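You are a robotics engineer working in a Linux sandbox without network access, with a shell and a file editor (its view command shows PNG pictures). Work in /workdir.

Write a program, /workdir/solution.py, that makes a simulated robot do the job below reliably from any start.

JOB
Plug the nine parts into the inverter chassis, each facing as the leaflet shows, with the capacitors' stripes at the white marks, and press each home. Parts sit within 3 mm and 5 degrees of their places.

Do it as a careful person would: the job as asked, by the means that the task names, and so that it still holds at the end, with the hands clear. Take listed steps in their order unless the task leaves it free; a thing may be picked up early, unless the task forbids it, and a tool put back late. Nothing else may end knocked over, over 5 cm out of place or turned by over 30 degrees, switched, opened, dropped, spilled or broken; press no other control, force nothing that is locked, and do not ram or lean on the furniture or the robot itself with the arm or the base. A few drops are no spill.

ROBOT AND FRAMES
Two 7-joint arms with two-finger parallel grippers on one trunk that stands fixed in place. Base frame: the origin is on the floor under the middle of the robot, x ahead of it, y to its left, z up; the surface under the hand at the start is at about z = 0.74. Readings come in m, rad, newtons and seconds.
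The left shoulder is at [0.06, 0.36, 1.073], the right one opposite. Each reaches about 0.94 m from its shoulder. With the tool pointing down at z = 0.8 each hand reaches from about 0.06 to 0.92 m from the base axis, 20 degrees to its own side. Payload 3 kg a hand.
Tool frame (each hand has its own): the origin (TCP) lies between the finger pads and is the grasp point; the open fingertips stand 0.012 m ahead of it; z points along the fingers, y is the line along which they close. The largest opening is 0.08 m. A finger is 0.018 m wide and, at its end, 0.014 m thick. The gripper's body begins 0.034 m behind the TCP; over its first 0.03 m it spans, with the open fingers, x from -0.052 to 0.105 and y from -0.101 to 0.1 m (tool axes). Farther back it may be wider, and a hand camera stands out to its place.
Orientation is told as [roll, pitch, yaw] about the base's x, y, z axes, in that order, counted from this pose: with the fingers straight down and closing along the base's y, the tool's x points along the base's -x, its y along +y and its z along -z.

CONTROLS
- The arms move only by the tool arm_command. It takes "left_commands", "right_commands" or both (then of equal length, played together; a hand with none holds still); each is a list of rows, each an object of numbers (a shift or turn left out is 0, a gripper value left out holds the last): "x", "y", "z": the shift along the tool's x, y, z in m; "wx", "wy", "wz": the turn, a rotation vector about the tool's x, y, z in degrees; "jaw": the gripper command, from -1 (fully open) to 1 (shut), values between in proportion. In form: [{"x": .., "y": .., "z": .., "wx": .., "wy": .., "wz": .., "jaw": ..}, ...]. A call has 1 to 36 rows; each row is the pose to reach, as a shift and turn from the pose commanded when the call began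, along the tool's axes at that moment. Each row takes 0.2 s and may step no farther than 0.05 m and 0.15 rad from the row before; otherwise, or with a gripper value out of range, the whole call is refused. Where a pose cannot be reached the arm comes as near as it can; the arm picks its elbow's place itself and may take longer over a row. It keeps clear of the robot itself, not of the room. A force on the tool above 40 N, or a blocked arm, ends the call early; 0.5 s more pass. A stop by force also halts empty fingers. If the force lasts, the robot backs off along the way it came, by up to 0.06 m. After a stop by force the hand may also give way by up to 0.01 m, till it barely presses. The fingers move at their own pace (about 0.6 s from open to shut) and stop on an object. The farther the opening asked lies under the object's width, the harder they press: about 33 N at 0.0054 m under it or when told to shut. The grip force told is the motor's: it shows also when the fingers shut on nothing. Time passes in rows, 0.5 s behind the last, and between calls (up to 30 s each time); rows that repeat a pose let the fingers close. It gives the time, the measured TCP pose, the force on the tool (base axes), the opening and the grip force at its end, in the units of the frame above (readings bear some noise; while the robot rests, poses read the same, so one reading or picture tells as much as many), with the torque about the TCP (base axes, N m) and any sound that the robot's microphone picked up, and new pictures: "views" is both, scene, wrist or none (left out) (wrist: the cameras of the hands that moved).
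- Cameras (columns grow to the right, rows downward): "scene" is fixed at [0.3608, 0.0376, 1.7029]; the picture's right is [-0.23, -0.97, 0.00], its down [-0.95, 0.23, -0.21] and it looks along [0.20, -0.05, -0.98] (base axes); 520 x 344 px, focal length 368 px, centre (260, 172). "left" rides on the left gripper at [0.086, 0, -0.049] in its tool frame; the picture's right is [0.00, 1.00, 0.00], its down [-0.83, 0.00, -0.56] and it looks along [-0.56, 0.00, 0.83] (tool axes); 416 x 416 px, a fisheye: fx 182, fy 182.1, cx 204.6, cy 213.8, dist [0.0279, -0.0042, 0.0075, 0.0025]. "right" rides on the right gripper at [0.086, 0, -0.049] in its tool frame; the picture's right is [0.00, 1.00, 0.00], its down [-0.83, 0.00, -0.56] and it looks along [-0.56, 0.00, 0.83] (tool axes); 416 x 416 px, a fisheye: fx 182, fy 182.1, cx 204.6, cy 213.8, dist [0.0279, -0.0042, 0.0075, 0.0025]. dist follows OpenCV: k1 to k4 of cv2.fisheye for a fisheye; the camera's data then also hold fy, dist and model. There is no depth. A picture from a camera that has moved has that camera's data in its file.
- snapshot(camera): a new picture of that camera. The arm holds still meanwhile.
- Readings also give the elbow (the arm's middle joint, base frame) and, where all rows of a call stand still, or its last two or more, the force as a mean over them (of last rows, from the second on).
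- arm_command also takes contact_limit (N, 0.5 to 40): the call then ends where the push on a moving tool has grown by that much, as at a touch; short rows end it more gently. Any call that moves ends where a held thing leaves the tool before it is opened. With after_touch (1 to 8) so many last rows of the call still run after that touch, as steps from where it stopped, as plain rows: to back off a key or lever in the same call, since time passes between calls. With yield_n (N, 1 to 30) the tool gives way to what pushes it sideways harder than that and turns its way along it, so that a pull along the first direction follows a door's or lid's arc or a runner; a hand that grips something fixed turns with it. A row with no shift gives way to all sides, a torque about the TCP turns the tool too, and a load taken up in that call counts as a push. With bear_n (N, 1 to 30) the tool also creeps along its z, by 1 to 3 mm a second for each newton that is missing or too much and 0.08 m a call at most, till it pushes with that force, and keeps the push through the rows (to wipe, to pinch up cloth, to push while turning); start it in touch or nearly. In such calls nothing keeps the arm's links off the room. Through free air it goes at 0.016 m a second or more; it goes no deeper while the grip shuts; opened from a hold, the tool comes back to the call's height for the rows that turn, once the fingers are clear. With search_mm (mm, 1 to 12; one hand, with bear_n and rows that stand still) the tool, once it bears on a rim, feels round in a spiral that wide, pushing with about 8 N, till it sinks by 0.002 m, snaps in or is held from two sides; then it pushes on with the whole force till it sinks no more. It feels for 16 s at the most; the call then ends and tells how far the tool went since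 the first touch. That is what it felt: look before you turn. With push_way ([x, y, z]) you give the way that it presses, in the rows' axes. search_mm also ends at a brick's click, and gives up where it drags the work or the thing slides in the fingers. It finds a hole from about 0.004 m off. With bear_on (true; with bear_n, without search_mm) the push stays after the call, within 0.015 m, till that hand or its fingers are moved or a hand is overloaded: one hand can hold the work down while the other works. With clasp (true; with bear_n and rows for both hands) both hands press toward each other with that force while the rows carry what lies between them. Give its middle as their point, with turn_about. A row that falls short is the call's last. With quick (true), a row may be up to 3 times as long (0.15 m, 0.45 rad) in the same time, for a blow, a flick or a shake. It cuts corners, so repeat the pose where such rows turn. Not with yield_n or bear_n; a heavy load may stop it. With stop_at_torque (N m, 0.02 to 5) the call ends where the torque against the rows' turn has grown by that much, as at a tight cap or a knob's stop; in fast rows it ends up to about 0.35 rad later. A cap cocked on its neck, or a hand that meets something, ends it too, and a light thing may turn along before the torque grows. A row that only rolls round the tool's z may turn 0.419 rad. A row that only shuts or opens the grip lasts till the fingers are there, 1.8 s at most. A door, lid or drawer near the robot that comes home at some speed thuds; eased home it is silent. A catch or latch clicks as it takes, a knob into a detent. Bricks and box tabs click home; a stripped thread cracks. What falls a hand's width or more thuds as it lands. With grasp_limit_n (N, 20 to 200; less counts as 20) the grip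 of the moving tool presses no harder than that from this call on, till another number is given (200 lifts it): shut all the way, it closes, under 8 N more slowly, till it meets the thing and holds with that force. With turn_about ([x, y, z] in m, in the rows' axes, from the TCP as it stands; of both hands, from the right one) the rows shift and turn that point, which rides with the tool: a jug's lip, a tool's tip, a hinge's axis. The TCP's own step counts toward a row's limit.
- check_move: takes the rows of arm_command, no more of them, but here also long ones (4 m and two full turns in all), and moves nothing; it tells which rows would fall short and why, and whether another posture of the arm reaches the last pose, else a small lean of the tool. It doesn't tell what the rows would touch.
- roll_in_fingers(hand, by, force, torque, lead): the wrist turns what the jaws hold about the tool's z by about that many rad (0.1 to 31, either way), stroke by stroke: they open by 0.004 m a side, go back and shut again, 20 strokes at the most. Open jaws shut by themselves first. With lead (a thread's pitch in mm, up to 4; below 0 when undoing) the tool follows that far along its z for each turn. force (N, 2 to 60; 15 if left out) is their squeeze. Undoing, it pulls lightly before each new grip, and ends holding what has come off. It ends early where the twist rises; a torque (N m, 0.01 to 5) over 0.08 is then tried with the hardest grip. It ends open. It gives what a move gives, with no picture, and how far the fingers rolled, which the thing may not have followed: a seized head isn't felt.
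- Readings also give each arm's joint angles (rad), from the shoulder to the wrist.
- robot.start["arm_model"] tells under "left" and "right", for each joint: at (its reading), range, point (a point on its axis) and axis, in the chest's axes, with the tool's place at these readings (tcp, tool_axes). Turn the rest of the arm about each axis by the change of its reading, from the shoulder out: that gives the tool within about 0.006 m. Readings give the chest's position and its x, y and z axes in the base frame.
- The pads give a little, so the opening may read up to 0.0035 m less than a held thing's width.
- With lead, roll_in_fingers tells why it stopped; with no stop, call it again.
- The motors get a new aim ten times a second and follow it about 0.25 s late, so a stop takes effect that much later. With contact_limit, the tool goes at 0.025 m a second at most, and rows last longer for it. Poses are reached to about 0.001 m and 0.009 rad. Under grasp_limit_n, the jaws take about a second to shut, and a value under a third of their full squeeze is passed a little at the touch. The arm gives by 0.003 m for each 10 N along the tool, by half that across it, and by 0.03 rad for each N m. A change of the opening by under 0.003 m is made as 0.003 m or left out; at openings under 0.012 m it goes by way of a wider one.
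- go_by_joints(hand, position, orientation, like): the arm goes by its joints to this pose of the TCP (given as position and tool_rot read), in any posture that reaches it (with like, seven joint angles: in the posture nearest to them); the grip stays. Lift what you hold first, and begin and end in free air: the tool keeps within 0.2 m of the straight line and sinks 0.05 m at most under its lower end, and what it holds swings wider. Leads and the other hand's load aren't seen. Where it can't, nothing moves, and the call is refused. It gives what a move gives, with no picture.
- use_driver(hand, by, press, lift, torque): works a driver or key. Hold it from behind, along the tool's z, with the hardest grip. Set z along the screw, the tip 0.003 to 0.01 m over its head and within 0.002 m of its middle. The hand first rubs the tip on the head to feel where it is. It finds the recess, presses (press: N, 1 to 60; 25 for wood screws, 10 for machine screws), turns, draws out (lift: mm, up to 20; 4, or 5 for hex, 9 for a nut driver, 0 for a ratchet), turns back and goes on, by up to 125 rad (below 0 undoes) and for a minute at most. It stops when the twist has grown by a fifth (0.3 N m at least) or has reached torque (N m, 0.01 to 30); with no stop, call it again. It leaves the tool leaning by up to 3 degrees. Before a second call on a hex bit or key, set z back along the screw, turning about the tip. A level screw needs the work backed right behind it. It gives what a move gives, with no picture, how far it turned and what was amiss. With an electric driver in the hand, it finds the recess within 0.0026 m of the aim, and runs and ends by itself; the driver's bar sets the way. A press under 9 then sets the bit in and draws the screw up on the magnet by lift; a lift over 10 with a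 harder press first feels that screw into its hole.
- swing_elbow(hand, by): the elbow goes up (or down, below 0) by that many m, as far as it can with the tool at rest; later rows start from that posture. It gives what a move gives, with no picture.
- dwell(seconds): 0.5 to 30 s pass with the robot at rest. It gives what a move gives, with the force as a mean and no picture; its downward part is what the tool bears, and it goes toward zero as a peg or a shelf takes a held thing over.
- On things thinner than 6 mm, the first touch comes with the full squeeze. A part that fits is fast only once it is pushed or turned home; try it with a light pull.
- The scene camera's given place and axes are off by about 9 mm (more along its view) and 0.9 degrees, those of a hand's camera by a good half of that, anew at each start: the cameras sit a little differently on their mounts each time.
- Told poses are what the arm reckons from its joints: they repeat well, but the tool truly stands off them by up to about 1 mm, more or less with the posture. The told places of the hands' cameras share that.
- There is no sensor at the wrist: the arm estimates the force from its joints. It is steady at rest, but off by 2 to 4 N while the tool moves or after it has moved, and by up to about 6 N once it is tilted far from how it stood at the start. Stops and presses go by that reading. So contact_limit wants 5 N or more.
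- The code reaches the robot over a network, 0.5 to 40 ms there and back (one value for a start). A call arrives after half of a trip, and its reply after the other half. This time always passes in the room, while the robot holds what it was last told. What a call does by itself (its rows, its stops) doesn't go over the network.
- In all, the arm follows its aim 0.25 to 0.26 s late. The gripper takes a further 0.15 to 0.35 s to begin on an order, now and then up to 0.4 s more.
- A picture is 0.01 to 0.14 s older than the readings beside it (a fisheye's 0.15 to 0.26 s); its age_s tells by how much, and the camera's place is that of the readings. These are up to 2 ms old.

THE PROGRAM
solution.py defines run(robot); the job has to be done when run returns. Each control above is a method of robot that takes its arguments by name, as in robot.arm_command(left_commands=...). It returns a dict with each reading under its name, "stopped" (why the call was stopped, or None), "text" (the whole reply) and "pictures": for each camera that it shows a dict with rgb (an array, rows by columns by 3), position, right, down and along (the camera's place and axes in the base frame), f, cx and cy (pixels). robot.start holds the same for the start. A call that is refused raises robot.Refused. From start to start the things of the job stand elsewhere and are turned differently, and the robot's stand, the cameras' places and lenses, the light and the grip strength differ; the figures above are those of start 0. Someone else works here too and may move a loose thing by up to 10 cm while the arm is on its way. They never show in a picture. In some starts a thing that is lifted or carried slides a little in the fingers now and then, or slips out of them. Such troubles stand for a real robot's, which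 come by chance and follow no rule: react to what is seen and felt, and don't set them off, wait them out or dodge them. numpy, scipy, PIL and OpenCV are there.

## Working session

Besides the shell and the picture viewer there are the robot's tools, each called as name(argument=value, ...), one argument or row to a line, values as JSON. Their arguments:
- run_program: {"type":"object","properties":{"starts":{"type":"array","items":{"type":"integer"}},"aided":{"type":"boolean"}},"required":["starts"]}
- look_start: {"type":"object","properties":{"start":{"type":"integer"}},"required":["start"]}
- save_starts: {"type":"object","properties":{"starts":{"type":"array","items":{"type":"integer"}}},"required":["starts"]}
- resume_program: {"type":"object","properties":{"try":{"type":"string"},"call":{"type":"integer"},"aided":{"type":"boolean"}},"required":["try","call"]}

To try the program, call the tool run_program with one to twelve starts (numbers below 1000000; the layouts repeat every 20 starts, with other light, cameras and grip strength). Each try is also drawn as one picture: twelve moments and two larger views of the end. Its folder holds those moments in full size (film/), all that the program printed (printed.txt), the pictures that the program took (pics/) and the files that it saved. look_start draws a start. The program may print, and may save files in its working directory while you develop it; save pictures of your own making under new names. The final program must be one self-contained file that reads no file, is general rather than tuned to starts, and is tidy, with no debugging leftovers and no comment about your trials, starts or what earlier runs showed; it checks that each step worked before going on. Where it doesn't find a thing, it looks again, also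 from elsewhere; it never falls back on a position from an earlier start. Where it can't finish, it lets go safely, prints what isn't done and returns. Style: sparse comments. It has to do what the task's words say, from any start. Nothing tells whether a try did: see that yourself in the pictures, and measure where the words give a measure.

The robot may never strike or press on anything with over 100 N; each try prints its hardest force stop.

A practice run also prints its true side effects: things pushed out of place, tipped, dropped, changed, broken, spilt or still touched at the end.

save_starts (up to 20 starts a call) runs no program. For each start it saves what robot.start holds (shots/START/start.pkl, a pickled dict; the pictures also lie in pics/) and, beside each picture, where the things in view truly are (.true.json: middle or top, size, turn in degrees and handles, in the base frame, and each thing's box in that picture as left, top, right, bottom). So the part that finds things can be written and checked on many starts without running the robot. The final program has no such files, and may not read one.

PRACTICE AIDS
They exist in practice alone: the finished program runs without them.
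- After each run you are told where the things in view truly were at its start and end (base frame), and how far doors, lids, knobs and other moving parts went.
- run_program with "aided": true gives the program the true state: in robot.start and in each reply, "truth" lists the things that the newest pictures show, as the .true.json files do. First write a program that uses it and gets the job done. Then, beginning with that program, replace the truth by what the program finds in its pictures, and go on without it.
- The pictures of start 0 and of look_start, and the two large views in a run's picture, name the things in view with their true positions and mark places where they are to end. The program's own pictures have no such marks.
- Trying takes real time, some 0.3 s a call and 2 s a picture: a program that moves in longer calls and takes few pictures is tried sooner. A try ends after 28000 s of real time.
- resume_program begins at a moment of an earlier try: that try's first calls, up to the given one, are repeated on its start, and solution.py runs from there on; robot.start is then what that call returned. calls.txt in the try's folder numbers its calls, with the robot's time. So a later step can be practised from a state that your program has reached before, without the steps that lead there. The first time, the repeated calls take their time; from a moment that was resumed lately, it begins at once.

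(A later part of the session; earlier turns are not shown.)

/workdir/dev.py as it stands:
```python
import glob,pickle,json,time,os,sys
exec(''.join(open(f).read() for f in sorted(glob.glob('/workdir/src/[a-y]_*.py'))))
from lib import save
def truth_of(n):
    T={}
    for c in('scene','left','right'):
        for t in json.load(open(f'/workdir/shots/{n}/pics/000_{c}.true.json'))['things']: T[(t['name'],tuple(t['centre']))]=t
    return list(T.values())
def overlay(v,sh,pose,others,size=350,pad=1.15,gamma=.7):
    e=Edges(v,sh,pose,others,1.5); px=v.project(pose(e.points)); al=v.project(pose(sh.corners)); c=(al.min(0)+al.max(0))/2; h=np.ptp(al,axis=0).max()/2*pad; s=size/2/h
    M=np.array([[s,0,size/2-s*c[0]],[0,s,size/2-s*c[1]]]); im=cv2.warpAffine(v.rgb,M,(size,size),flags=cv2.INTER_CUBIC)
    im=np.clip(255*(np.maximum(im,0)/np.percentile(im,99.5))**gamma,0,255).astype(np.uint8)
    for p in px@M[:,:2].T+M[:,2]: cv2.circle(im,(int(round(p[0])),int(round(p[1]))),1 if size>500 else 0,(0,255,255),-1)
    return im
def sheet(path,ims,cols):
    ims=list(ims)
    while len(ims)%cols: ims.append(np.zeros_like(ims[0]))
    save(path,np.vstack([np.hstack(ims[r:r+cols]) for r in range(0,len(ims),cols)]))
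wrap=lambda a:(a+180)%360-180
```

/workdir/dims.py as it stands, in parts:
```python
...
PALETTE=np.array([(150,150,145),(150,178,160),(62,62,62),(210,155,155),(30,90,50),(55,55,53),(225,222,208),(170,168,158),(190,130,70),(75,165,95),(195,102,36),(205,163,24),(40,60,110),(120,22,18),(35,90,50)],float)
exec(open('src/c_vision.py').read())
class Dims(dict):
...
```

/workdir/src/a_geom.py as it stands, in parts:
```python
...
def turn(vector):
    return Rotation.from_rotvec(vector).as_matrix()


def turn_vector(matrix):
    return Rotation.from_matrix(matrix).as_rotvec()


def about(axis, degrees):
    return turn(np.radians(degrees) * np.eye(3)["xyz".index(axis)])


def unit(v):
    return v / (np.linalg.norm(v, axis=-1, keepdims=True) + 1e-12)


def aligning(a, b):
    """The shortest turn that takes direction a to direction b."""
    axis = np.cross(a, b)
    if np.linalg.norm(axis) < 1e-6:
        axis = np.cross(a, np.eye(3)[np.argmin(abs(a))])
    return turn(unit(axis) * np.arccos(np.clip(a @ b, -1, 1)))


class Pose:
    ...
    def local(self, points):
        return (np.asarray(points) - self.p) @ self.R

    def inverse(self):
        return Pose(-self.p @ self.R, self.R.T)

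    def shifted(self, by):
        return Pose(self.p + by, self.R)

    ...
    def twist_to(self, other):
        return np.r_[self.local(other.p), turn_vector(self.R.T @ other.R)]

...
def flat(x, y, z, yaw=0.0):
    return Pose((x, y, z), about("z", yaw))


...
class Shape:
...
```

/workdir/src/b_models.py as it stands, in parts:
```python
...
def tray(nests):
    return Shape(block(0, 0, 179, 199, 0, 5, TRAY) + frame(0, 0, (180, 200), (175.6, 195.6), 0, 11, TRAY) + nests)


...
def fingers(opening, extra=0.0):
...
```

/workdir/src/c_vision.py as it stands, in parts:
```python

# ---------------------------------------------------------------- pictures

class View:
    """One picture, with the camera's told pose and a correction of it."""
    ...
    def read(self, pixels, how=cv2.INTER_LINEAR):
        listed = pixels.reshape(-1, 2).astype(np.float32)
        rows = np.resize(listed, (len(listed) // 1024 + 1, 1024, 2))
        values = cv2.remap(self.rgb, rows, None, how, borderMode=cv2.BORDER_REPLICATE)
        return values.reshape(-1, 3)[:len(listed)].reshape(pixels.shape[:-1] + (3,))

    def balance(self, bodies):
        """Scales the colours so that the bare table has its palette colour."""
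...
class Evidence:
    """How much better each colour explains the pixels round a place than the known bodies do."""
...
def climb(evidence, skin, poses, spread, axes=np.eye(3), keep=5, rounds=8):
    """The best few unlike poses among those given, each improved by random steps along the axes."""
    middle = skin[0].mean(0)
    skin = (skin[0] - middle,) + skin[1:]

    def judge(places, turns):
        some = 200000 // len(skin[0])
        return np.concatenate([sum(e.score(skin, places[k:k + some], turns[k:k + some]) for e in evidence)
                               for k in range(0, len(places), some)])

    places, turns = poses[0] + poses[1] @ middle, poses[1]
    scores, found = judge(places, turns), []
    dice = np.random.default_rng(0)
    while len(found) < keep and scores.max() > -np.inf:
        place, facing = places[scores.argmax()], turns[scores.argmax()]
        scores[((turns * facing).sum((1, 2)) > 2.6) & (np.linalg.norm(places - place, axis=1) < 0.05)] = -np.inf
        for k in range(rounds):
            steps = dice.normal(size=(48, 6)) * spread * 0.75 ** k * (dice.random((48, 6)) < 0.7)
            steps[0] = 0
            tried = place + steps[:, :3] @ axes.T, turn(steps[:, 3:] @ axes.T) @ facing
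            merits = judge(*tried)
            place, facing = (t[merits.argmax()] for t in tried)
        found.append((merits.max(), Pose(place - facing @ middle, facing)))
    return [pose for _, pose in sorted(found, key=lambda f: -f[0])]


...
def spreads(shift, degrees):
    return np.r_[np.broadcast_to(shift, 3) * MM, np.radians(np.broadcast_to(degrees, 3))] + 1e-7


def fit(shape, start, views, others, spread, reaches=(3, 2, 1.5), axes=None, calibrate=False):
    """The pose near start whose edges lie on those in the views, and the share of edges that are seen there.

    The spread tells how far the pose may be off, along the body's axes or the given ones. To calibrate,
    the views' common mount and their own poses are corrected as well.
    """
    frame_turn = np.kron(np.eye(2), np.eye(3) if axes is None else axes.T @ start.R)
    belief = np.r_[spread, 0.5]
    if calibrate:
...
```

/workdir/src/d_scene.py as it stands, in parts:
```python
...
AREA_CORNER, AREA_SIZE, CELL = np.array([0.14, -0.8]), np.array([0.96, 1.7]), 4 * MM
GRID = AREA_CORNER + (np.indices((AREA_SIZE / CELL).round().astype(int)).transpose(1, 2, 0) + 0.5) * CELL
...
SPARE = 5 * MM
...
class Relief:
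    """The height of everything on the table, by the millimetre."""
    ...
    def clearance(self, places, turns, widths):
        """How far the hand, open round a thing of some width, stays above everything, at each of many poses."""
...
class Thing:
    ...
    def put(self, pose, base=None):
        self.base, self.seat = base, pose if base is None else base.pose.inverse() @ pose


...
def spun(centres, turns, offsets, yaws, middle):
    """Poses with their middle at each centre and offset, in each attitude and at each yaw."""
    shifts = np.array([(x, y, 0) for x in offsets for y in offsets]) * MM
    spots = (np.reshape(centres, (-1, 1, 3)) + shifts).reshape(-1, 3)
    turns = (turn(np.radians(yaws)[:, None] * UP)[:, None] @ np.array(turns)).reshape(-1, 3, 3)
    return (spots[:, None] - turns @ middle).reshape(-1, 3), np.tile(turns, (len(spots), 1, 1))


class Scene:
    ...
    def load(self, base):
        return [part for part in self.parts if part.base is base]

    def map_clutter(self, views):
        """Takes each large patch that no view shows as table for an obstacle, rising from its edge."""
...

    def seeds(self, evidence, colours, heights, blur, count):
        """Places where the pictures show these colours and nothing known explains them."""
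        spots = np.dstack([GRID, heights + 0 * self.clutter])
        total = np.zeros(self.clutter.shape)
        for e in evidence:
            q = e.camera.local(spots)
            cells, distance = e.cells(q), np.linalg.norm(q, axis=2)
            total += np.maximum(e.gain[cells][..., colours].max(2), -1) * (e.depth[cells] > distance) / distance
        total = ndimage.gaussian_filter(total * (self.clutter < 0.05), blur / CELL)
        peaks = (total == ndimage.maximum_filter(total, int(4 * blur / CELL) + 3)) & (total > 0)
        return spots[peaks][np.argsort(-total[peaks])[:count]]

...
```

View /workdir/v/a.png

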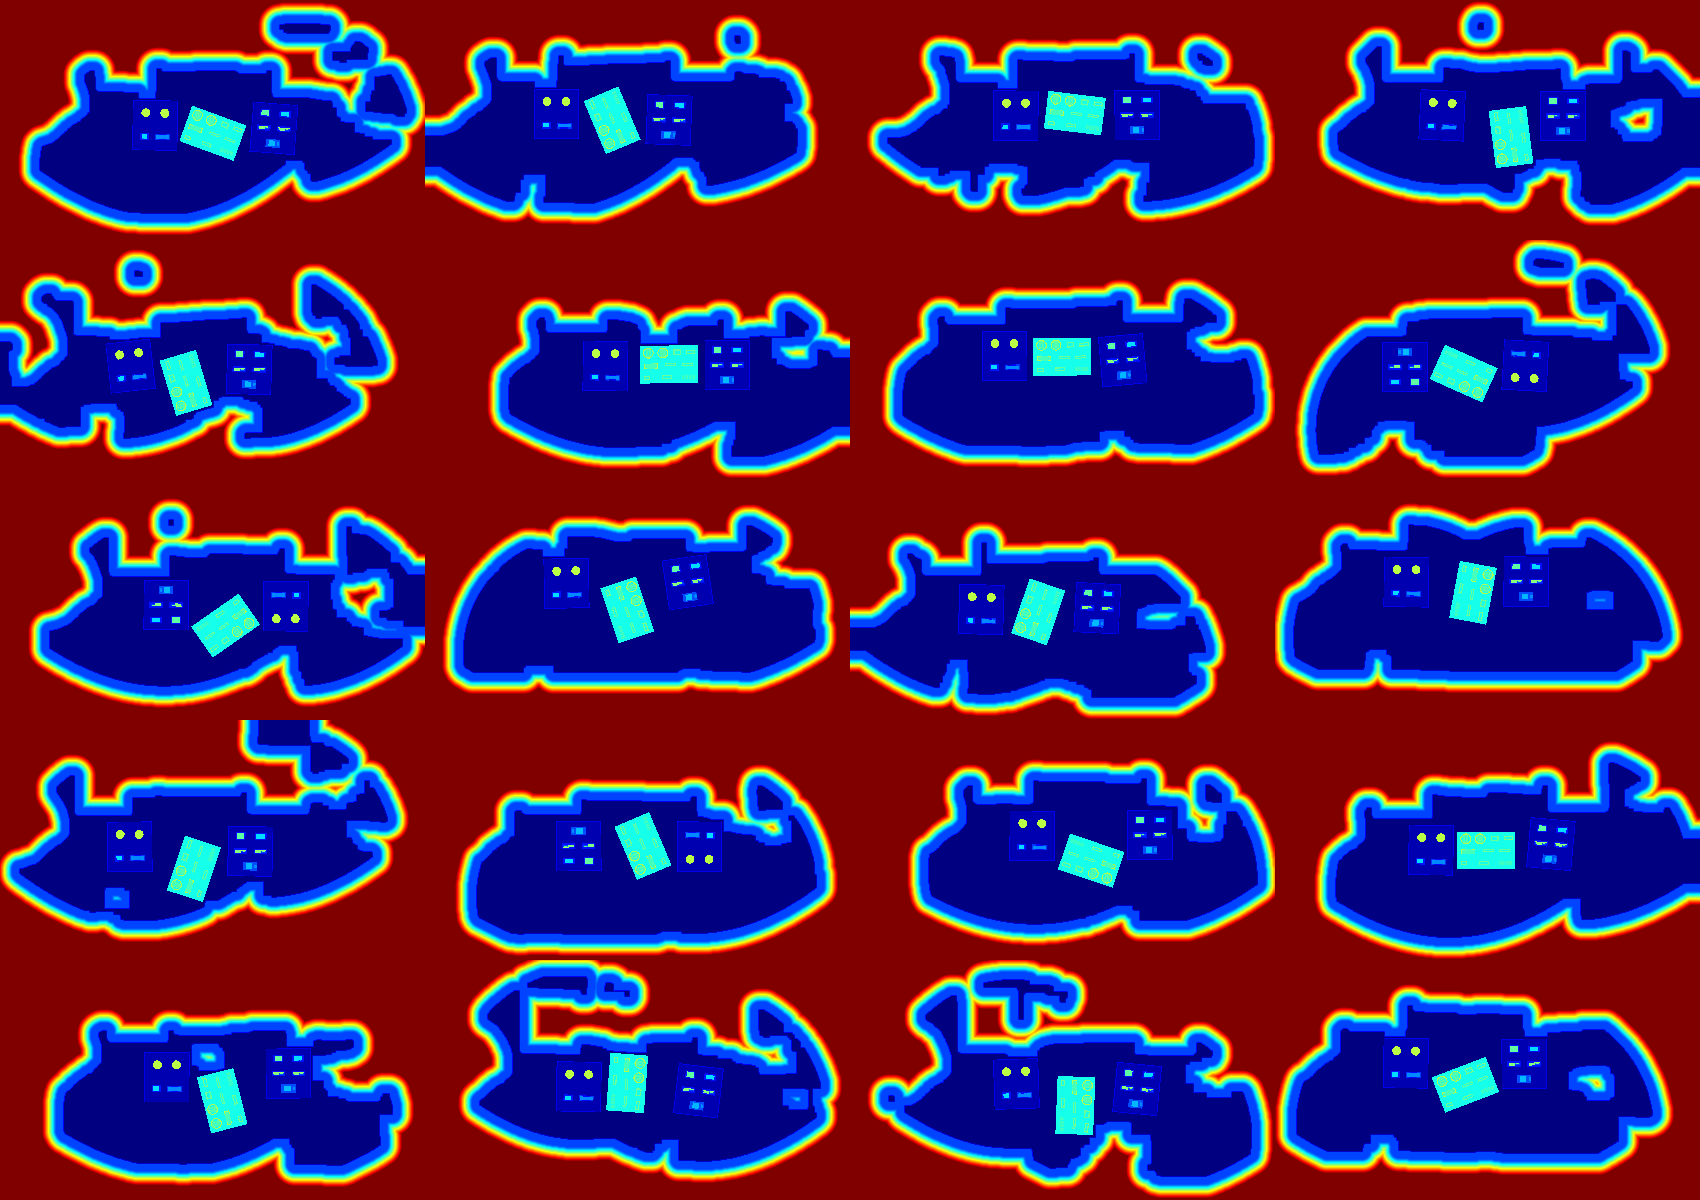

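```bash
cd /workdir; python3 - <<'E'
s=open('src/c_vision.py').read()
s=s.replace("    return [pose for _, pose in sorted(found, key=lambda f: -f[0])]","    return sorted(found, key=lambda f: -f[0])")
s=s.replace('"""The best few unlike poses among those given, each improved by random steps along the axes."""','"""The best few unlike poses among those given, improved by random steps along the axes, with their scores."""')
open('src/c_vision.py','w').write(s)
s=open('src/d_scene.py').read()
a=s.index("    def seeds(self")
s=s[:a]+'''    def seeds(self, views, colours, heights, blur, count):
        """Places at these heights where the views show these colours and nothing known explains them."""
        bodies, spots = self.bodies(), np.dstack([GRID, heights + 0 * self.clutter])
        total = np.zeros(self.clutter.shape)
        for view in views:
            e = Evidence(view, bodies, view.pose(UP * 0.1), 1.0, 170)
            q = e.camera.local(spots)
            cells, distance = e.cells(q), np.linalg.norm(q, axis=2)
            total += np.maximum(e.gain[:, colours].max(1), -1)[cells] * (e.depth[cells] > distance) / distance
        total = ndimage.gaussian_filter(total * (self.clutter < 0.05), blur / CELL)
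        peaks = (total == ndimage.maximum_filter(total, int(4 * blur / CELL) + 3)) & (total > 0)
        return spots[peaks][np.argsort(-total[peaks])[:count]]

    def base_seeds(self, base, views):
        if base is self.chassis:
            return self.seeds(views, [BOARD], BOARD_TOP + 6 * MM, 0.04, 1) - 6 * MM * UP
        return self.seeds(views, [TRAY, PINK], TABLE_TOP + 6 * MM, 0.04, 1) - 6 * MM * UP

    def match_base(self, base, views, centre):
        """The best score and pose for the chassis or a tray, flat on the table near the centre."""
        bodies = self.bodies(base, *self.load(base))
        evidence = [Evidence(view, bodies, centre, 0.17, 150) for view in views]
        skins = [base.shape.skin(9 * MM)]
        for part in self.load(base):
            points, normals, areas, colours = part.shape.skin(12 * MM)
            skins.append((part.seat(points), normals @ part.seat.R.T, areas, colours))
        skin = [np.concatenate(column) for column in zip(*skins)]
        skin = tuple(column[skin[1][:, 2] > 0.5] for column in skin)
        poses = spun(centre, [np.eye(3)], range(-24, 25, 12), np.arange(0, 360, 9), np.zeros(3))
        return climb(evidence, skin, poses, spreads((8, 8, 0), (0, 0, 4)), keep=6, rounds=10)[0]

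    def track_base(self, base, views, reaches=(3, 2, 1.5)):
        """Corrects the pose of the chassis or a tray; false if it isn't where it was."""
        spread = spreads((3, 3, 0.7), (0.15, 0.15, 2))
        start = flat(*base.pose.p[:2], BOARD_TOP if base is self.chassis else TABLE_TOP, base.pose.yaw)
        pose, support = fit(base.shape, start, views, self.bodies(base), spread, reaches)
        note("track", base.name, support, start.twist_to(pose))  # DEV
        if support > 0.4:
            base.put(pose)
        return support > 0.4

    def presence(self, part, pose, views):
        """From -1 to 1: how well the colours in the views bear out a part at this pose."""
        bodies = self.bodies(part)
        evidence = [Evidence(view, bodies, pose(part.shape.centre), part.shape.radius, 60) for view in views]
        gains = np.concatenate([e.gains(part.shape, pose) for e in evidence])
        return gains.sum() / (abs(gains).sum() + 30)

    def match_part(self, part, views, centre):
        """The best score and pose for a part near the centre, however it lies."""
        bodies, shape = self.bodies(part), part.shape
        views = sorted(views, key=lambda view: np.linalg.norm(view.pose.p - centre))[:3]
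        evidence = [Evidence(view, bodies, centre, shape.radius + 0.025, 90) for view in views]
        places, turns = spun(centre, part.kind.rests, (-9, -3, 3, 9), np.arange(0, 360, 20), shape.centre)
        relief = Relief(bodies[:-1], 0 * self.clutter)
        points = shape.skin(8 * MM)[0]
        places[:, 2] -= relief.gaps(relief.exact, places[:, None] + points @ turns.transpose(0, 2, 1))
        seats = [base.pose @ seat @ flat(0, 0, 0, yaw) for yaw in (0, 180)
                 for base, seat in ((part.holder, part.nest), (self.chassis, part.socket)) if base.known]
        poses = np.r_[places, [seat.p for seat in seats]], np.r_[turns, [seat.R for seat in seats]]
        found = []
        for _, pose in climb(evidence, shape.skin(5 * MM), poses, spreads(3, 9), keep=8, rounds=10):
            pose, support = fit(shape, pose, views, bodies, spreads(2, 8))
            found.append((sum(e.gains(shape, pose).sum() for e in evidence) * (0.5 + support), pose))
        note("match", part.name, [(round(s), round(p.yaw), round(p.tilt)) for s, p in found])  # DEV
        return max(found, key=lambda f: f[0])
'''
open('src/d_scene.py','w').write(s)
E
cat > src/e_arm.py <<'E'


# ---------------------------------------------------------------- the arms

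DOWN = np.diag([-1.0, 1.0, -1.0])
WIDE_OPEN = 0.08


class Trouble(Exception):
    """A step didn't go as it should."""


def attitude(R):
    """A tool's lean, as a turn vector, and its spin about its own axis."""
    lean = aligning(UP, -R[:, 2])
    return turn_vector(lean), np.radians(Pose(R=lean.T @ R @ DOWN).yaw)


def wrapped(angle):
    return (angle + np.pi) % (2 * np.pi) - np.pi


class Arm:
    def __init__(self, robot, side):
        self.robot, self.side, self.sign = robot, side, 1 if side == "left" else -1
        model = robot.start["arm_model"][side]
        self.shoulder = np.add(robot.start["chest position"], model["point"][0])
        self.roll_middle, self.roll_span = np.mean(model["range"][6]), np.ptp(model["range"][6]) / 2
        self.rest_pose = Pose((0.40, 0.50 * self.sign, 1.03), DOWN)
        self.reply, self.mount = robot.start, np.zeros(6)

    def reading(self, name):
        return np.array(self.reply[f"{self.side}_{name}"], float)

    @property
    def pose(self):
        return Pose(self.reading("position"), Rotation.from_euler("xyz", self.reading("tool_rot")).as_matrix() @ DOWN)

    @property
    def width(self):
        return float(self.reading("width"))

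    def view(self, picture):
        return View(picture, self.mount, (Shape(fingers(self.width, 1.5) + PALM), self.pose))

    def posture(self, places, turns):
        """Roughly, with the elbow up: the reach, the wrist's bend and the last joint's angle from its middle."""
        back = places - 0.207 * turns[..., 2] - self.shoulder
        reach = np.linalg.norm(back, axis=-1)
        ahead, aside = unit(back), unit(np.cross(UP, back))
        span = np.clip(reach - 0.07, 0.2, 0.715)[..., None]
        dip = np.arccos((span ** 2 + 0.393 ** 2 - 0.327 ** 2) / (2 * 0.393 * span)) + 0.21
        hinge = np.cross(np.cos(dip) * ahead + np.sin(dip) * np.cross(aside, ahead), turns[..., 2])
        bend = (hinge * aside).sum(-1)
        hinge = hinge + 0.15 * aside
        roll = self.sign * np.arctan2(-(hinge * turns[..., 0]).sum(-1), (hinge * turns[..., 1]).sum(-1))
        return reach, bend, wrapped(roll - self.roll_middle)

    def strain(self, places, turns):
        """A cost for how awkward tool poses are."""
        reach, bend, roll = self.posture(places, turns)
        lean = np.arccos(np.clip(-turns[..., 2, 2], -1, 1))
        excess = [(reach - 0.70) / 0.045, (0.40 - reach) / 0.04, (0.1 - bend) / 0.15,
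                  (abs(roll) - self.roll_span + 0.5 + 0.3 * lean) / 0.25]
        return (np.maximum(excess, 0) ** 2).sum(0) + reach + (lean / 0.5) ** 2 + 0.02 * abs(roll)

    def facing(self, place, roll):
        """The upright tool pose at a place with the last joint so many degrees from its middle."""
        x, y, _ = place - self.shoulder
        return Pose(place, turn(UP * (np.arctan2(y, x) + self.sign * (self.roll_middle + np.radians(roll)))) @ DOWN)

    def route(self, a, b, pace, swing):
        """Tool poses on the way from a to b, spinning the way that the last joint allows."""
        (lean_a, spin_a), (lean_b, spin_b) = attitude(a.R), attitude(b.R)

        def poses(spin, count):
            share = np.linspace(0, 1, count + 1)[:, None]
            return (a.p + share * (b.p - a.p),
                    turn(lean_a + share * (lean_b - lean_a)) @ turn((spin_a + share * spin) * UP) @ DOWN)

        spin = wrapped(spin_b - spin_a)
        if abs(spin) + np.linalg.norm(lean_b - lean_a) + 5 * np.linalg.norm(b.p[:2] - a.p[:2]) > 0.2:
            spin = min((spin + lap * 2 * np.pi for lap in (0, 1, -1)),
                       key=lambda s: abs(np.unwrap(self.posture(*poses(s, 24))[2])).max() + 0.01 * abs(s))
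        steps = max(np.linalg.norm(b.p - a.p) / pace, (abs(spin) + np.linalg.norm(lean_b - lean_a)) / swing)
        return tuple(column[1:] for column in poses(spin, int(steps) + 1))

    def path(self, stations, pace, swing):
        legs = zip([self.pose] + stations, stations)
        return [[Pose(*pose) for pose in zip(*self.route(a, b, pace, swing))] for a, b in legs]

    def rows(self, poses):
        twists = [self.pose.twist_to(pose) for pose in poses]
        return [dict(zip(("x", "y", "z", "wx", "wy", "wz"), np.r_[t[:3], np.degrees(t[3:])].tolist())) for t in twists]

    def command(self, rows, **options):
        self.reply = self.robot.arm_command(**{f"{self.side}_commands": rows}, **options)
        return self.reply

    def can_follow(self, stations):
        rows = self.rows(sum(self.path(stations, 0.3, 0.7), []))
        try:
            reply = self.robot.check_move(**{f"{self.side}_commands": rows})
        except self.robot.Refused as refusal:
            note("refused", refusal)  # DEV
            return False
        note("check", len(rows), reply["text"])  # DEV
        return "short" not in reply["text"]

    def follow(self, stations, opening=None, **options):
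        """Moves through the stations, pausing at each."""
        poses = sum((leg + leg[-1:] for leg in self.path(stations, 0.035, 0.12)), [])
        for first in range(0, len(poses), 35):
            rows = self.rows(poses[first:first + 35])
            if opening is not None:
                rows[0]["jaw"] = 1 - 2 * min(opening, WIDE_OPEN) / WIDE_OPEN
            if self.command(rows + rows[-1:], **options)["stopped"]:
                raise Trouble(f"the {self.side} arm {self.reply['stopped']}")

    def move(self, stations, opening=None, within=2 * MM, **options):
        for _ in range(3):
            self.follow(stations, opening, **options)
            miss = self.pose.twist_to(stations[-1])
            if np.linalg.norm(miss[:3]) < within and np.linalg.norm(miss[3:]) < 0.02:
                return
            note("miss", miss)  # DEV
            stations = stations[-1:]
        if np.linalg.norm(miss[:3]) > within + 2 * MM or np.linalg.norm(miss[3:]) > 0.04:
            raise Trouble(f"the {self.side} arm doesn't reach its aim")

    def set_jaws(self, opening):
        self.command([{"jaw": 1 - 2 * min(opening, WIDE_OPEN) / WIDE_OPEN}])
E
cat > src/g_job.py <<'E'


# ---------------------------------------------------------------- the job

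class Job:
    def __init__(self, robot):
        self.robot, self.scene = robot, Scene()
        self.arms = [Arm(robot, "left"), Arm(robot, "right")]

    def look(self, arm):
        view = arm.view(self.robot.snapshot(camera=arm.side)["pictures"][arm.side])
        keep(view, arm)  # DEV
        return view.balance(self.scene.bodies())

    def headroom(self, arm, relief, places, turns, opening):
        """How far the hand and what it holds stay above everything at these poses."""
        gaps = relief.clearance(places, turns, np.full(len(places), max(opening - 2 * SPARE, 0)))
        for part in self.scene.load(arm):
            points = part.seat(part.shape.skin(4 * MM)[0])
            gaps = np.minimum(gaps, relief.gaps(relief.wide, places[:, None] + points @ turns.transpose(0, 2, 1)))
        return gaps

    def crossing(self, arm, start, goal, opening, relief):
        """Stations that lead up, across above everything and down to the goal."""
        places, turns = arm.route(start, goal, 8 * MM, 0.07)
        level = (places[:, 2] - self.headroom(arm, relief, places, turns, opening)).max() + 0.018
        stations = [pose.shifted(UP * max(level - pose.p[2], 0)) for pose in (start, goal)]
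        return stations[stations[0].p[2] < start.p[2] + MM:] + [goal] * int(stations[1].p[2] > goal.p[2] + MM)

    def above(self, arm, pose, opening, relief):
        gap = self.headroom(arm, relief, pose.p[None], pose.R[None], opening)[0]
        return pose.shifted(UP * max(0.02 - gap, 0))

    def travel(self, arm, goal, opening=None):
        """Brings the hand to the goal, or as far above it as keeps it clear of everything."""
        relief = self.scene.relief(*self.scene.load(arm))
        for other in self.arms:
            if other is not arm and goal is not arm.rest_pose and np.linalg.norm(other.pose.p - other.rest_pose.p) > 0.02:
                self.travel(other, other.rest_pose)
        room = max(arm.width, opening or 0)
        arm.move(self.crossing(arm, arm.pose, self.above(arm, goal, room, relief), room, relief), opening, 6 * MM)

    def nearest_arm(self, place):
        return min(self.arms, key=lambda arm: np.linalg.norm(place - arm.shoulder))

    def circle_over(self, arm, place, rolls=(-115, 0, 115)):
        """Pictures from several sides, with the hand over a place."""
        offset = place - arm.shoulder
        offset[:2] *= min(1, 0.74 / np.linalg.norm(offset[:2]))
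        if arm.posture(arm.pose.p, arm.pose.R)[2] > 0:
            rolls = rolls[::-1]
        views = []
        for roll in rolls:
            self.travel(arm, arm.facing(arm.shoulder + offset, roll), None if self.scene.load(arm) else WIDE_OPEN)
            views.append(self.look(arm))
        return views

    def calibrate(self, arm):
        """Finds how the hand's camera sits on its mount, from views of the chassis."""
        scene, chassis = self.scene, self.scene.chassis
        views = self.circle_over(arm, chassis.pose.p + 0.10 * UP, (-135, -45, 45, 135))
        leaning = arm.facing(chassis.pose.p + 0.075 * UP, 90 * np.sign(arm.posture(arm.pose.p, arm.pose.R)[2]))
        self.travel(arm, leaning @ Pose(R=about("y", 22)))
        views.append(self.look(arm))
        chassis.put(scene.match_base(chassis, views[1:4:2], chassis.pose.p)[1])
        bodies = scene.bodies(chassis)
        for view in views:
            seen = fit(CHASSIS, chassis.pose, [view], bodies, spreads(8, 1), (10, 7, 5, 3, 2))[0]
            view.own = view.told.twist_to(chassis.pose @ seen.inverse() @ view.pose) - arm.mount
        spread = spreads((9, 9, 0.5), (0.05, 0.05, 4))
        pose, support = fit(CHASSIS, chassis.pose, views, bodies, spread, (3, 3, 2, 1.5), calibrate=True)
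        note("calibrate", arm.side, support, arm.mount, pose.p, pose.yaw)  # DEV
        chassis.put(pose)
        return views

    def survey(self):
        scene = self.scene
        views = [arm.view(self.robot.start["pictures"][arm.side]).balance(scene.bodies()) for arm in self.arms]
        for view, arm in zip(views, self.arms):  # DEV
            keep(view, arm, self.robot.start["pictures"][arm.side]["rgb"])  # DEV
        scene.chassis.put(scene.match_base(scene.chassis, views, scene.base_seeds(scene.chassis, views)[0])[1])
        for arm in self.arms:
            views += self.calibrate(arm)
        for _ in scene.trays:
            missing = [tray for tray in scene.trays if not tray.known]
            centre = scene.base_seeds(missing[0], views[:2] + views[2::3])[0]
            close = self.circle_over(self.nearest_arm(centre), centre + 0.11 * UP)
            matches = [scene.match_base(tray, close, centre) for tray in missing]
            note("trays", [(t.name, round(m[0])) for t, m in zip(missing, matches)])  # DEV
            best = np.argmax([score for score, _ in matches])
            missing[best].put(matches[best][1])
            scene.track_base(missing[best], close, (5, 3, 2, 1.5))
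            views += close
            for part in scene.load(missing[best]):
                presence = scene.presence(part, part.pose, close)
                note("nest", part.name, presence)  # DEV
                if presence < 0.3:
                    part.base = part.seat = None
        scene.map_clutter(views)
        for part in scene.parts:
            if not part.known:
                heights = scene.relief().exact[2::4, 2::4] + 8 * MM
                centres = scene.seeds(views[:2] + views[-6:], [part.colour], heights, 6 * MM, 3)
                note("seeds", part.name, centres)  # DEV
                pose = max((scene.match_part(part, views, centre) for centre in centres), key=lambda m: m[0])[1]
                part.put(pose)
                close = self.circle_over(self.nearest_arm(part.centre), part.centre + 0.055 * UP)
                part.put(scene.match_part(part, close, part.centre)[1])
                note("found", part.name, part.centre, part.pose.yaw, part.pose.tilt)  # DEV


def run(robot):
    job = Job(robot)
    try:
        job.survey()
        arm = job.arms[0]
        job.travel(arm, arm.facing(np.array([0.5, 0.3, 0.95]), -150))
        arm.can_follow([arm.facing(np.array([0.5, 0.3, 0.95]), 150)])
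        arm.can_follow([arm.facing(np.array([0.5, 0.3, 0.95]), 150), arm.facing(np.array([0.9, 0.0, 0.8]), 100)])
    finally:
        dump(job)  # DEV
E
cat > src/z_dev.py <<'E'


import pickle, time
KEPT, NOTES = [], []


def fmt(x):
    if isinstance(x, np.ndarray):
        if x.shape == (6,):
            return "[%.1f %.1f %.1f | %.2f %.2f %.2f]" % (*(x[:3] * 1000), *np.degrees(x[3:]))
        return str(np.round(x, 4).tolist())
    if isinstance(x, (float, np.floating)):
        return "%.2f" % x
    return str(x)


def note(*what):
    NOTES.append("%6.1f v%d " % (time.process_time(), len(KEPT) - 1) + " ".join(fmt(x) for x in what))
    if "QUIET" not in globals():
        with open("notes.txt", "a") as f:
            f.write(NOTES[-1] + "\n")


def keep(view, arm, rgb=None):
    KEPT.append(dict(side=arm.side, rgb=np.uint8(view.rgb) if rgb is None else rgb, position=view.told.p,
                     right=view.told.R[:, 0], down=view.told.R[:, 1], along=view.told.R[:, 2], f=view.focal[0],
                     fy=view.focal[1], cx=view.middle[0], cy=view.middle[1], dist=view.bend, width=arm.width,
                     tool=(arm.pose.p, arm.pose.R), joints=arm.reading("joint angles"), t=arm.reply.get("t"),
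                     state=state_of(JOBS[-1])))


def state_of(job):
    return {t.name: (getattr(t.base, "name", getattr(t.base, "side", None)), t.seat and (t.seat.p, t.seat.R))
            for t in [job.scene.chassis] + job.scene.trays + job.scene.parts}


def dump(job):
    pickle.dump(dict(views=KEPT, mounts={a.side: a.mount for a in job.arms}, state=state_of(job),
                     clutter=job.scene.clutter), open("log.pkl", "wb"))


JOBS = []
_init = Job.__init__


def _new_init(self, robot):
    JOBS.append(self)
    _init(self, robot)


Job.__init__ = _new_init
E
cat > build.sh <<'E'
#!/bin/bash
# build.sh dev|final
cd /workdir
if [ "$1" = dev ]; then cat src/[a-z]_*.py > solution.py
else cat src/[a-y]_*.py | grep -v '# DEV$' > solution.py; fi
python3 -m py_compile solution.py && wc -l solution.py
E
chmod +x build.sh; ./build.sh dev
sed -i 's/\[a-y\]_\*/[a-z]_*/' dev.py; cat >> dev.py <<'E'
QUIET=True
E
cat > /tmp/t.py <<'E'
exec(open('/workdir/dev.py').read())
class Rb: start=pickle.load(open('shots/13/start.pkl','rb'))
arms=[Arm(Rb,'left'),Arm(Rb,'right')]; E=[]
for f in('005','006','007'):
  for tag,r in pickle.load(open(f'runs/{f}_start13/log.pkl','rb')):
    for a in arms:
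        a.reply=r; reach,bend,roll=a.posture(a.pose.p,a.pose.R); q=a.reading('joint angles')
        E.append((a.sign,180-a.pose.tilt,reach,bend,roll+a.roll_middle,q[6],q[5],q[4],q[2]))
E=np.unique(np.round(E,2),axis=0); np.set_printoptions(suppress=True,linewidth=150)
d=abs(wrapped(E[:,4]-E[:,5])); print(len(E),np.percentile(d,[50,90])); print(E[np.argsort(-d)[:25]])
E
python3 /tmp/t.py
```

```text
1087 solution.py
443 [0.14 0.42]
[[-1.    0.42  0.54  0.52  1.83 -3.64  1.39 -1.52  1.45]
 [-1.    0.42  0.54  0.5   1.83 -3.64  1.45 -1.6   1.46]
 [-1.    0.46  0.54  0.52  1.83 -3.64  1.42 -1.54  1.46]
 [-1.    0.46  0.54  0.52  1.84 -3.64  1.39 -1.52  1.45]
 [-1.    0.37  0.54  0.54  1.84 -3.64  1.65 -1.68  1.58]
 [-1.    0.23  0.55  0.63  1.85 -3.64  1.45 -1.39  1.56]
 [-1.    0.42  0.55  0.75 -0.82 -0.12  1.36 -1.07  1.66]
 [-1.    0.4   0.55  0.75 -0.82 -0.12  1.36 -1.07  1.66]
 [-1.    0.82  0.66  0.69  0.18  0.78  1.11 -1.12  1.13]
 [-1.    0.41  0.67  0.68  0.21  0.8   1.12 -1.16  1.1 ]
 [-1.    0.18  0.67  0.69  0.21  0.8   1.12 -1.16  1.12]
 [-1.    0.63  0.67  0.68  0.22  0.8   1.11 -1.16  1.1 ]
 [-1.    0.53  0.67  0.69  0.21  0.79  1.11 -1.16  1.1 ]
 [-1.    0.69  0.67  0.68  0.22  0.8   1.11 -1.16  1.1 ]
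 [-1.    0.53  0.67  0.69  0.21  0.79  1.11 -1.15  1.09]
 [-1.    0.18  0.66  0.71  0.21  0.79  1.16 -1.13  1.16]
 [-1.    0.53  0.67  0.69  0.22  0.8   1.11 -1.16  1.1 ]
 [-1.    0.41  0.66  0.78  0.2   0.76  1.24 -1.04  1.25]
 [-1.    0.16  0.67  0.79  0.2   0.75  1.23 -1.02  1.23]
 [-1.    0.16  0.47  0.76 -0.09  0.44  1.14 -0.68 -1.14]
 [-1.    0.16  0.47  0.76 -0.08  0.44  1.14 -0.68 -1.14]
 [-1.    0.    0.61  0.63 -3.72  2.07  0.82  0.78 -0.86]
 [-1.    0.26  0.64  0.65 -3.02 -2.59  0.8  -0.7   0.71]
 [-1.    0.    0.65  0.65 -3.01 -2.58  0.8  -0.7   0.69]
 [-1.    0.    0.64  0.65 -3.01 -2.58  0.79 -0.7   0.7 ]]
```

run_program(
  starts=[1],
)

```text
start 1: the program crashed; ended at 0 s after 0 calls; force stops 0; side effects: none; picture: runs/008_start1/film.png
truly, at the start (base frame, m): inverter chassis middle [0.615, 0.153, 0.768], turned 23.0 degrees; link capacitor middle [0.69, 0.418, 0.772], turned -90.0 degrees; link capacitor middle [0.69, 0.342, 0.772], turned -90.0 degrees; green terminal block middle [0.498, 0.314, 0.751], turned 37.0 degrees; cartridge fuse middle [0.594, 0.35, 0.76], turned -90.0 degrees; yellow relay middle [0.682, -0.043, 0.767], turned -92.0 degrees; orange terminal block middle [0.679, -0.123, 0.761], turned -92.0 degrees; driver card middle [0.622, -0.041, 0.77], turned -92.0 degrees; driver card middle [0.619, -0.121, 0.77], turned -92.0 degrees; control module middle [0.557, -0.031, 0.756], turned -124.0 degrees; capacitor tray middle [0.64, 0.38, 0.749], turned -90.0 degrees; module tray middle [0.621, -0.081, 0.747], turned -92.0 degrees; yellow banana plug middle [0.822, -0.156, 0.751], turned -90.0 degrees; yellow banana plug middle [0.822, -0.116, 0.751], turned -90.0 degrees; blue banana plug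 middle [0.822, -0.192, 0.751], turned -90.0 degrees; blue banana plug middle [0.822, -0.232, 0.751], turned -90.0 degrees
truly, at the end (base frame, m): inverter chassis middle [0.615, 0.153, 0.768], turned 23.0 degrees; link capacitor middle [0.69, 0.418, 0.772], turned -90.0 degrees; link capacitor middle [0.69, 0.342, 0.772], turned -90.0 degrees; green terminal block middle [0.498, 0.314, 0.751], turned 37.0 degrees; cartridge fuse middle [0.594, 0.35, 0.76], turned -90.0 degrees; yellow relay middle [0.682, -0.043, 0.767], turned -92.0 degrees; orange terminal block middle [0.679, -0.123, 0.761], turned -92.0 degrees; driver card middle [0.622, -0.041, 0.77], turned -92.0 degrees; driver card middle [0.619, -0.121, 0.77], turned -92.0 degrees; control module middle [0.557, -0.031, 0.756], turned -124.0 degrees; capacitor tray middle [0.64, 0.38, 0.749], turned -90.0 degrees; module tray middle [0.621, -0.081, 0.747], turned -92.0 degrees; yellow banana plug middle [0.822, -0.156, 0.751], turned -90.0 degrees; yellow banana plug middle [0.822, -0.116, 0.751], turned -90.0 degrees; blue banana plug middle [0.822, -0.192, 0.751], turned -90.0 degrees; blue banana plug middle [0.822, -0.232, 0.751], turned -90.0 degrees
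Traceback (most recent call last):
  File "solution.py", line 1030, in run
    job.survey()
    ~~~~~~~~~~^^
  File "solution.py", line 998, in survey
    views += self.calibrate(arm)
             ~~~~~~~~~~~~~~^^^^^
  File "solution.py", line 976, in calibrate
    views = self.circle_over(arm, chassis.pose.p + 0.10 * UP, (-135, -45, 45, 135))
  File "solution.py", line 969, in circle_over
    self.travel(arm, arm.facing(arm.shoulder + offset, roll), None if self.scene.load(arm) else WIDE_OPEN)
    ~~~~~~~~~~~^^^^^^^^^^^^^^^^^^^^^^^^^^^^^^^^^^^^^^^^^^^^^^^^^^^^^^^^^^^^^^^^^^^^^^^^^^^^^^^^^^^^^^^^^^^
  File "solution.py", line 954, in travel
    self.travel(other, other.rest_pose)
    ~~~~~~~~~~~^^^^^^^^^^^^^^^^^^^^^^^^
  File "solution.py", line 956, in travel
    arm.move(self.crossing(arm, arm.pose, self.above(arm, goal, room, relief), room, relief), opening, 6 * MM)
             ~~~~~~~~~~~~~^^^^^^^^^^^^^^^^^^^^^^^^^^^^^^^^^^^^^^^^^^^^^^^^^^^^^^^^^^^^^^^^^^
  File "solution.py", line 943, in crossing
    return stations[stations[0].p[2] < start.p[2] + MM:] + [goal] * int(stations[1].p[2] > goal.p[2] + MM)
           ~~~~~~~~^^^^^^^^^^^^^^^^^^^^^^^^^^^^^^^^^^^^^
TypeError: slice indices must be integers or None or have an __index__ method
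```

```bash
cd /workdir; python3 - <<'E'
s=open('src/g_job.py').read()
s=s.replace('''        stations = [pose.shifted(UP * max(level - pose.p[2], 0)) for pose in (start, goal)]
        return stations[stations[0].p[2] < start.p[2] + MM:] + [goal] * int(stations[1].p[2] > goal.p[2] + MM)
''','''        return [pose.shifted(UP * (level - pose.p[2])) for pose in (start, goal) if level > pose.p[2] + MM] + [goal]
''')
open('src/g_job.py','w').write(s)
E
./build.sh dev
```

```text
1086 solution.py
```

run_program(
  starts=[1],
)

```text
start 1: the program ran to its end; ended at 147 s after 54 calls; force stops 0; side effects: none; picture: runs/009_start1/film.png
truly, at the start (base frame, m): inverter chassis middle [0.615, 0.153, 0.768], turned 23.0 degrees; link capacitor middle [0.69, 0.418, 0.772], turned -90.0 degrees; link capacitor middle [0.69, 0.342, 0.772], turned -90.0 degrees; green terminal block middle [0.498, 0.314, 0.751], turned 37.0 degrees; cartridge fuse middle [0.594, 0.35, 0.76], turned -90.0 degrees; yellow relay middle [0.682, -0.043, 0.767], turned -92.0 degrees; orange terminal block middle [0.679, -0.123, 0.761], turned -92.0 degrees; driver card middle [0.622, -0.041, 0.77], turned -92.0 degrees; driver card middle [0.619, -0.121, 0.77], turned -92.0 degrees; control module middle [0.557, -0.031, 0.756], turned -124.0 degrees; capacitor tray middle [0.64, 0.38, 0.749], turned -90.0 degrees; module tray middle [0.621, -0.081, 0.747], turned -92.0 degrees; yellow banana plug middle [0.822, -0.156, 0.751], turned -90.0 degrees; yellow banana plug middle [0.822, -0.116, 0.751], turned -90.0 degrees; blue banana plug middle [0.822, -0.192, 0.751], turned -90.0 degrees; blue banana plug middle [0.822, -0.232, 0.751], turned -90.0 degrees
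truly, at the end (base frame, m): inverter chassis middle [0.615, 0.153, 0.768], turned 23.0 degrees; link capacitor middle [0.69, 0.418, 0.772], turned -90.0 degrees; link capacitor middle [0.69, 0.342, 0.772], turned -90.0 degrees; green terminal block middle [0.498, 0.314, 0.751], turned 37.0 degrees; cartridge fuse middle [0.594, 0.35, 0.76], turned -90.0 degrees; yellow relay middle [0.682, -0.043, 0.767], turned -92.0 degrees; orange terminal block middle [0.679, -0.123, 0.761], turned -92.0 degrees; driver card middle [0.622, -0.041, 0.77], turned -92.0 degrees; driver card middle [0.619, -0.121, 0.77], turned -92.0 degrees; control module middle [0.557, -0.031, 0.756], turned -124.0 degrees; capacitor tray middle [0.64, 0.38, 0.749], turned -90.0 degrees; green banana plug middle [0.822, 0.396, 0.751], turned -90.0 degrees; green banana plug middle [0.822, 0.436, 0.751], turned -90.0 degrees; black banana plug middle [0.822, 0.472, 0.751], turned -90.0 degrees; black banana plug middle [0.822, 0.512, 0.751], turned -90.0 degrees
```

```bash
cd /workdir; d=$(ls -d runs/* | tail -1); ls $d; cat $d/notes.txt; tail -3 $d/calls.txt
```

```text
calls.txt
film
film.png
log.pkl
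notes.txt
pics
printed.txt
solution.py
   2.2 v6 calibrate left 0.67 [1.2 -2.8 -1.2 | -0.11 0.51 -0.35] [0.6156, 0.1511, 0.7803] 22.91
   3.6 v11 calibrate right 0.66 [-2.3 -2.3 10.4 | 0.37 -0.50 0.34] [0.6152, 0.1524, 0.7804] 22.33
   4.9 v14 trays [('capacitor tray', 240386), ('module tray', 195672)]
   5.0 v14 track capacitor tray 0.58 [-1.1 -0.3 0.8 | -0.12 -0.14 0.22]
   5.1 v14 nest fuse 0.83
   5.1 v14 nest green terminal block -0.99
   5.1 v14 nest first capacitor 0.69
   5.1 v14 nest second capacitor 0.74
   6.1 v17 trays [('module tray', 93790)]
   6.2 v17 track module tray 0.68 [-2.3 -1.9 0.0 | 0.10 -0.35 -0.58]
   6.3 v17 nest orange terminal block 0.93
   6.3 v17 nest control module -0.82
   6.3 v17 nest first driver card 0.70
   6.3 v17 nest second driver card 0.77
   6.4 v17 nest relay 0.98
   7.8 v17 seeds green terminal block [[0.49, 0.31, 0.748], [0.826, 0.398, 0.748], [0.858, 0.042, 0.768]]
   8.2 v17 match green terminal block [(1645, -171, 179), (1520, 9, 172), (1675, -175, 177), (2147, -116, 89), (1571, 3, 173), (2464, 98, 90), (1529, 4, 2), (1465, -176, 1)]
   8.4 v17 match green terminal block [(0, 0, 0), (0, 0, 89), (0, 0, 90), (0, 0, 90), (0, 0, 90), (0, 180, 178), (0, 40, 0), (0, 40, 89)]
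   8.6 v17 match green terminal block [(0, 0, 0), (0, 0, 89), (0, 0, 90), (0, 0, 90), (0, 0, 90), (0, 180, 178), (0, 40, 0), (0, 40, 89)]
   9.2 v20 match green terminal block [(3274, 179, 172), (3256, 180, 172), (3022, 3, 177), (3107, -8, 173), (4262, 78, 87), (3294, -35, 87), (2715, -7, 112), (2385, -81, 167)]
   9.2 v20 found green terminal block [0.498, 0.3127, 0.7531] 77.64 86.68
   9.7 v20 seeds control module [[0.57, -0.018, 0.7538], [0.802, -0.166, 0.768], [0.802, -0.198, 0.768]]
  10.4 v20 match control module [(7531, -124, 42), (7528, -124, 42), (4802, -127, 28), (6828, -124, 45), (4002, 54, 45), (3854, 55, 35), (3578, 65, 49), (3044, 37, 71)]
  11.0 v20 match control module [(-18, 138, 81), (-43, 59, 99), (-43, -121, 94), (-1, -17, 68), (-11, 60, 115), (-1, 47, 100), (-5, 93, 93), (-35, -137, 104)]
  11.4 v20 match control module [(0, 0, 0), (0, 0, 43), (0, 0, 43), (0, 0, 90), (0, 0, 90), (0, 0, 90), (0, 0, 90), (0, 180, 180)]
  12.3 v23 match control module [(7653, -124, 43), (4366, -120, 82), (3776, 55, 96), (2505, 39, 48), (2206, 36, 61), (1230, -148, 67), (0, 23, 2), (0, -155, 2)]
  12.3 v23 found control module [0.5573, -0.031, 0.757] -124.31 43.31
  12.3 v23 check 8 left hand would fall short: row 5, 6, 7, 8 (row 5: joint 2, 7 at its end (1 is at the shoulder); short by 0.001 m and 1.868 rad; another posture of the arm reaches the last pose)
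  12.3 v23 check 10 left hand would fall short: row 5, 6, 7, 8, 9, 10 (row 5: joint 2, 7 at its end (1 is at the shoulder); short by 0.001 m and 1.868 rad; no clear posture reaches the last pose from here)
52 147.0 s arm_command
53 147.0 s check_move
54 147.0 s check_move
```

```bash
cd /workdir; cat >> dev.py <<'E'
def load_run(name):
    d=glob.glob(f'/workdir/runs/{name}*')[0]; L=pickle.load(open(d+'/log.pkl','rb')); L['dir']=d; return L
def scene_of(state,tool=None,L=None):
    sc=Scene(); T={t.name:t for t in [sc.chassis]+sc.trays+sc.parts}
    for n,(b,seat) in state.items():
        T[n].seat=seat and Pose(*seat); T[n].base=T.get(b)
        if b in('left','right'): T[n].seat=Pose(*tool)@T[n].seat
    if L is not None: sc.clutter=L['clutter']
    sc.T=T; return sc
def view_of(L,k,sc=None):
    c=L['views'][k]; v=View(c,L['mounts'][c['side']].copy(),(Shape(fingers(c['width'],1.5)+PALM),Pose(*c['tool'])))
    return v.balance((sc or scene_of(c['state'],c['tool'])).bodies())
E
cat > /tmp/t.py <<'E'
exec(open('/workdir/dev.py').read())
L=load_run('009'); sc=scene_of(L['state']); ims=[]
for name,ks in(('chassis',(2,6,7,11)),('capacitor tray',(12,13)),('module tray',(15,16)),('green terminal block',(18,19,20,13)),('control module',(21,22,23,16))):
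    t=sc.T[name]
    for k in ks: ims.append(overlay(view_of(L,k,sc),t.shape,t.pose,sc.bodies(t),400))
sheet('v/a.png',ims,4)
E
python3 /tmp/t.py
```

```text
(no output)
```

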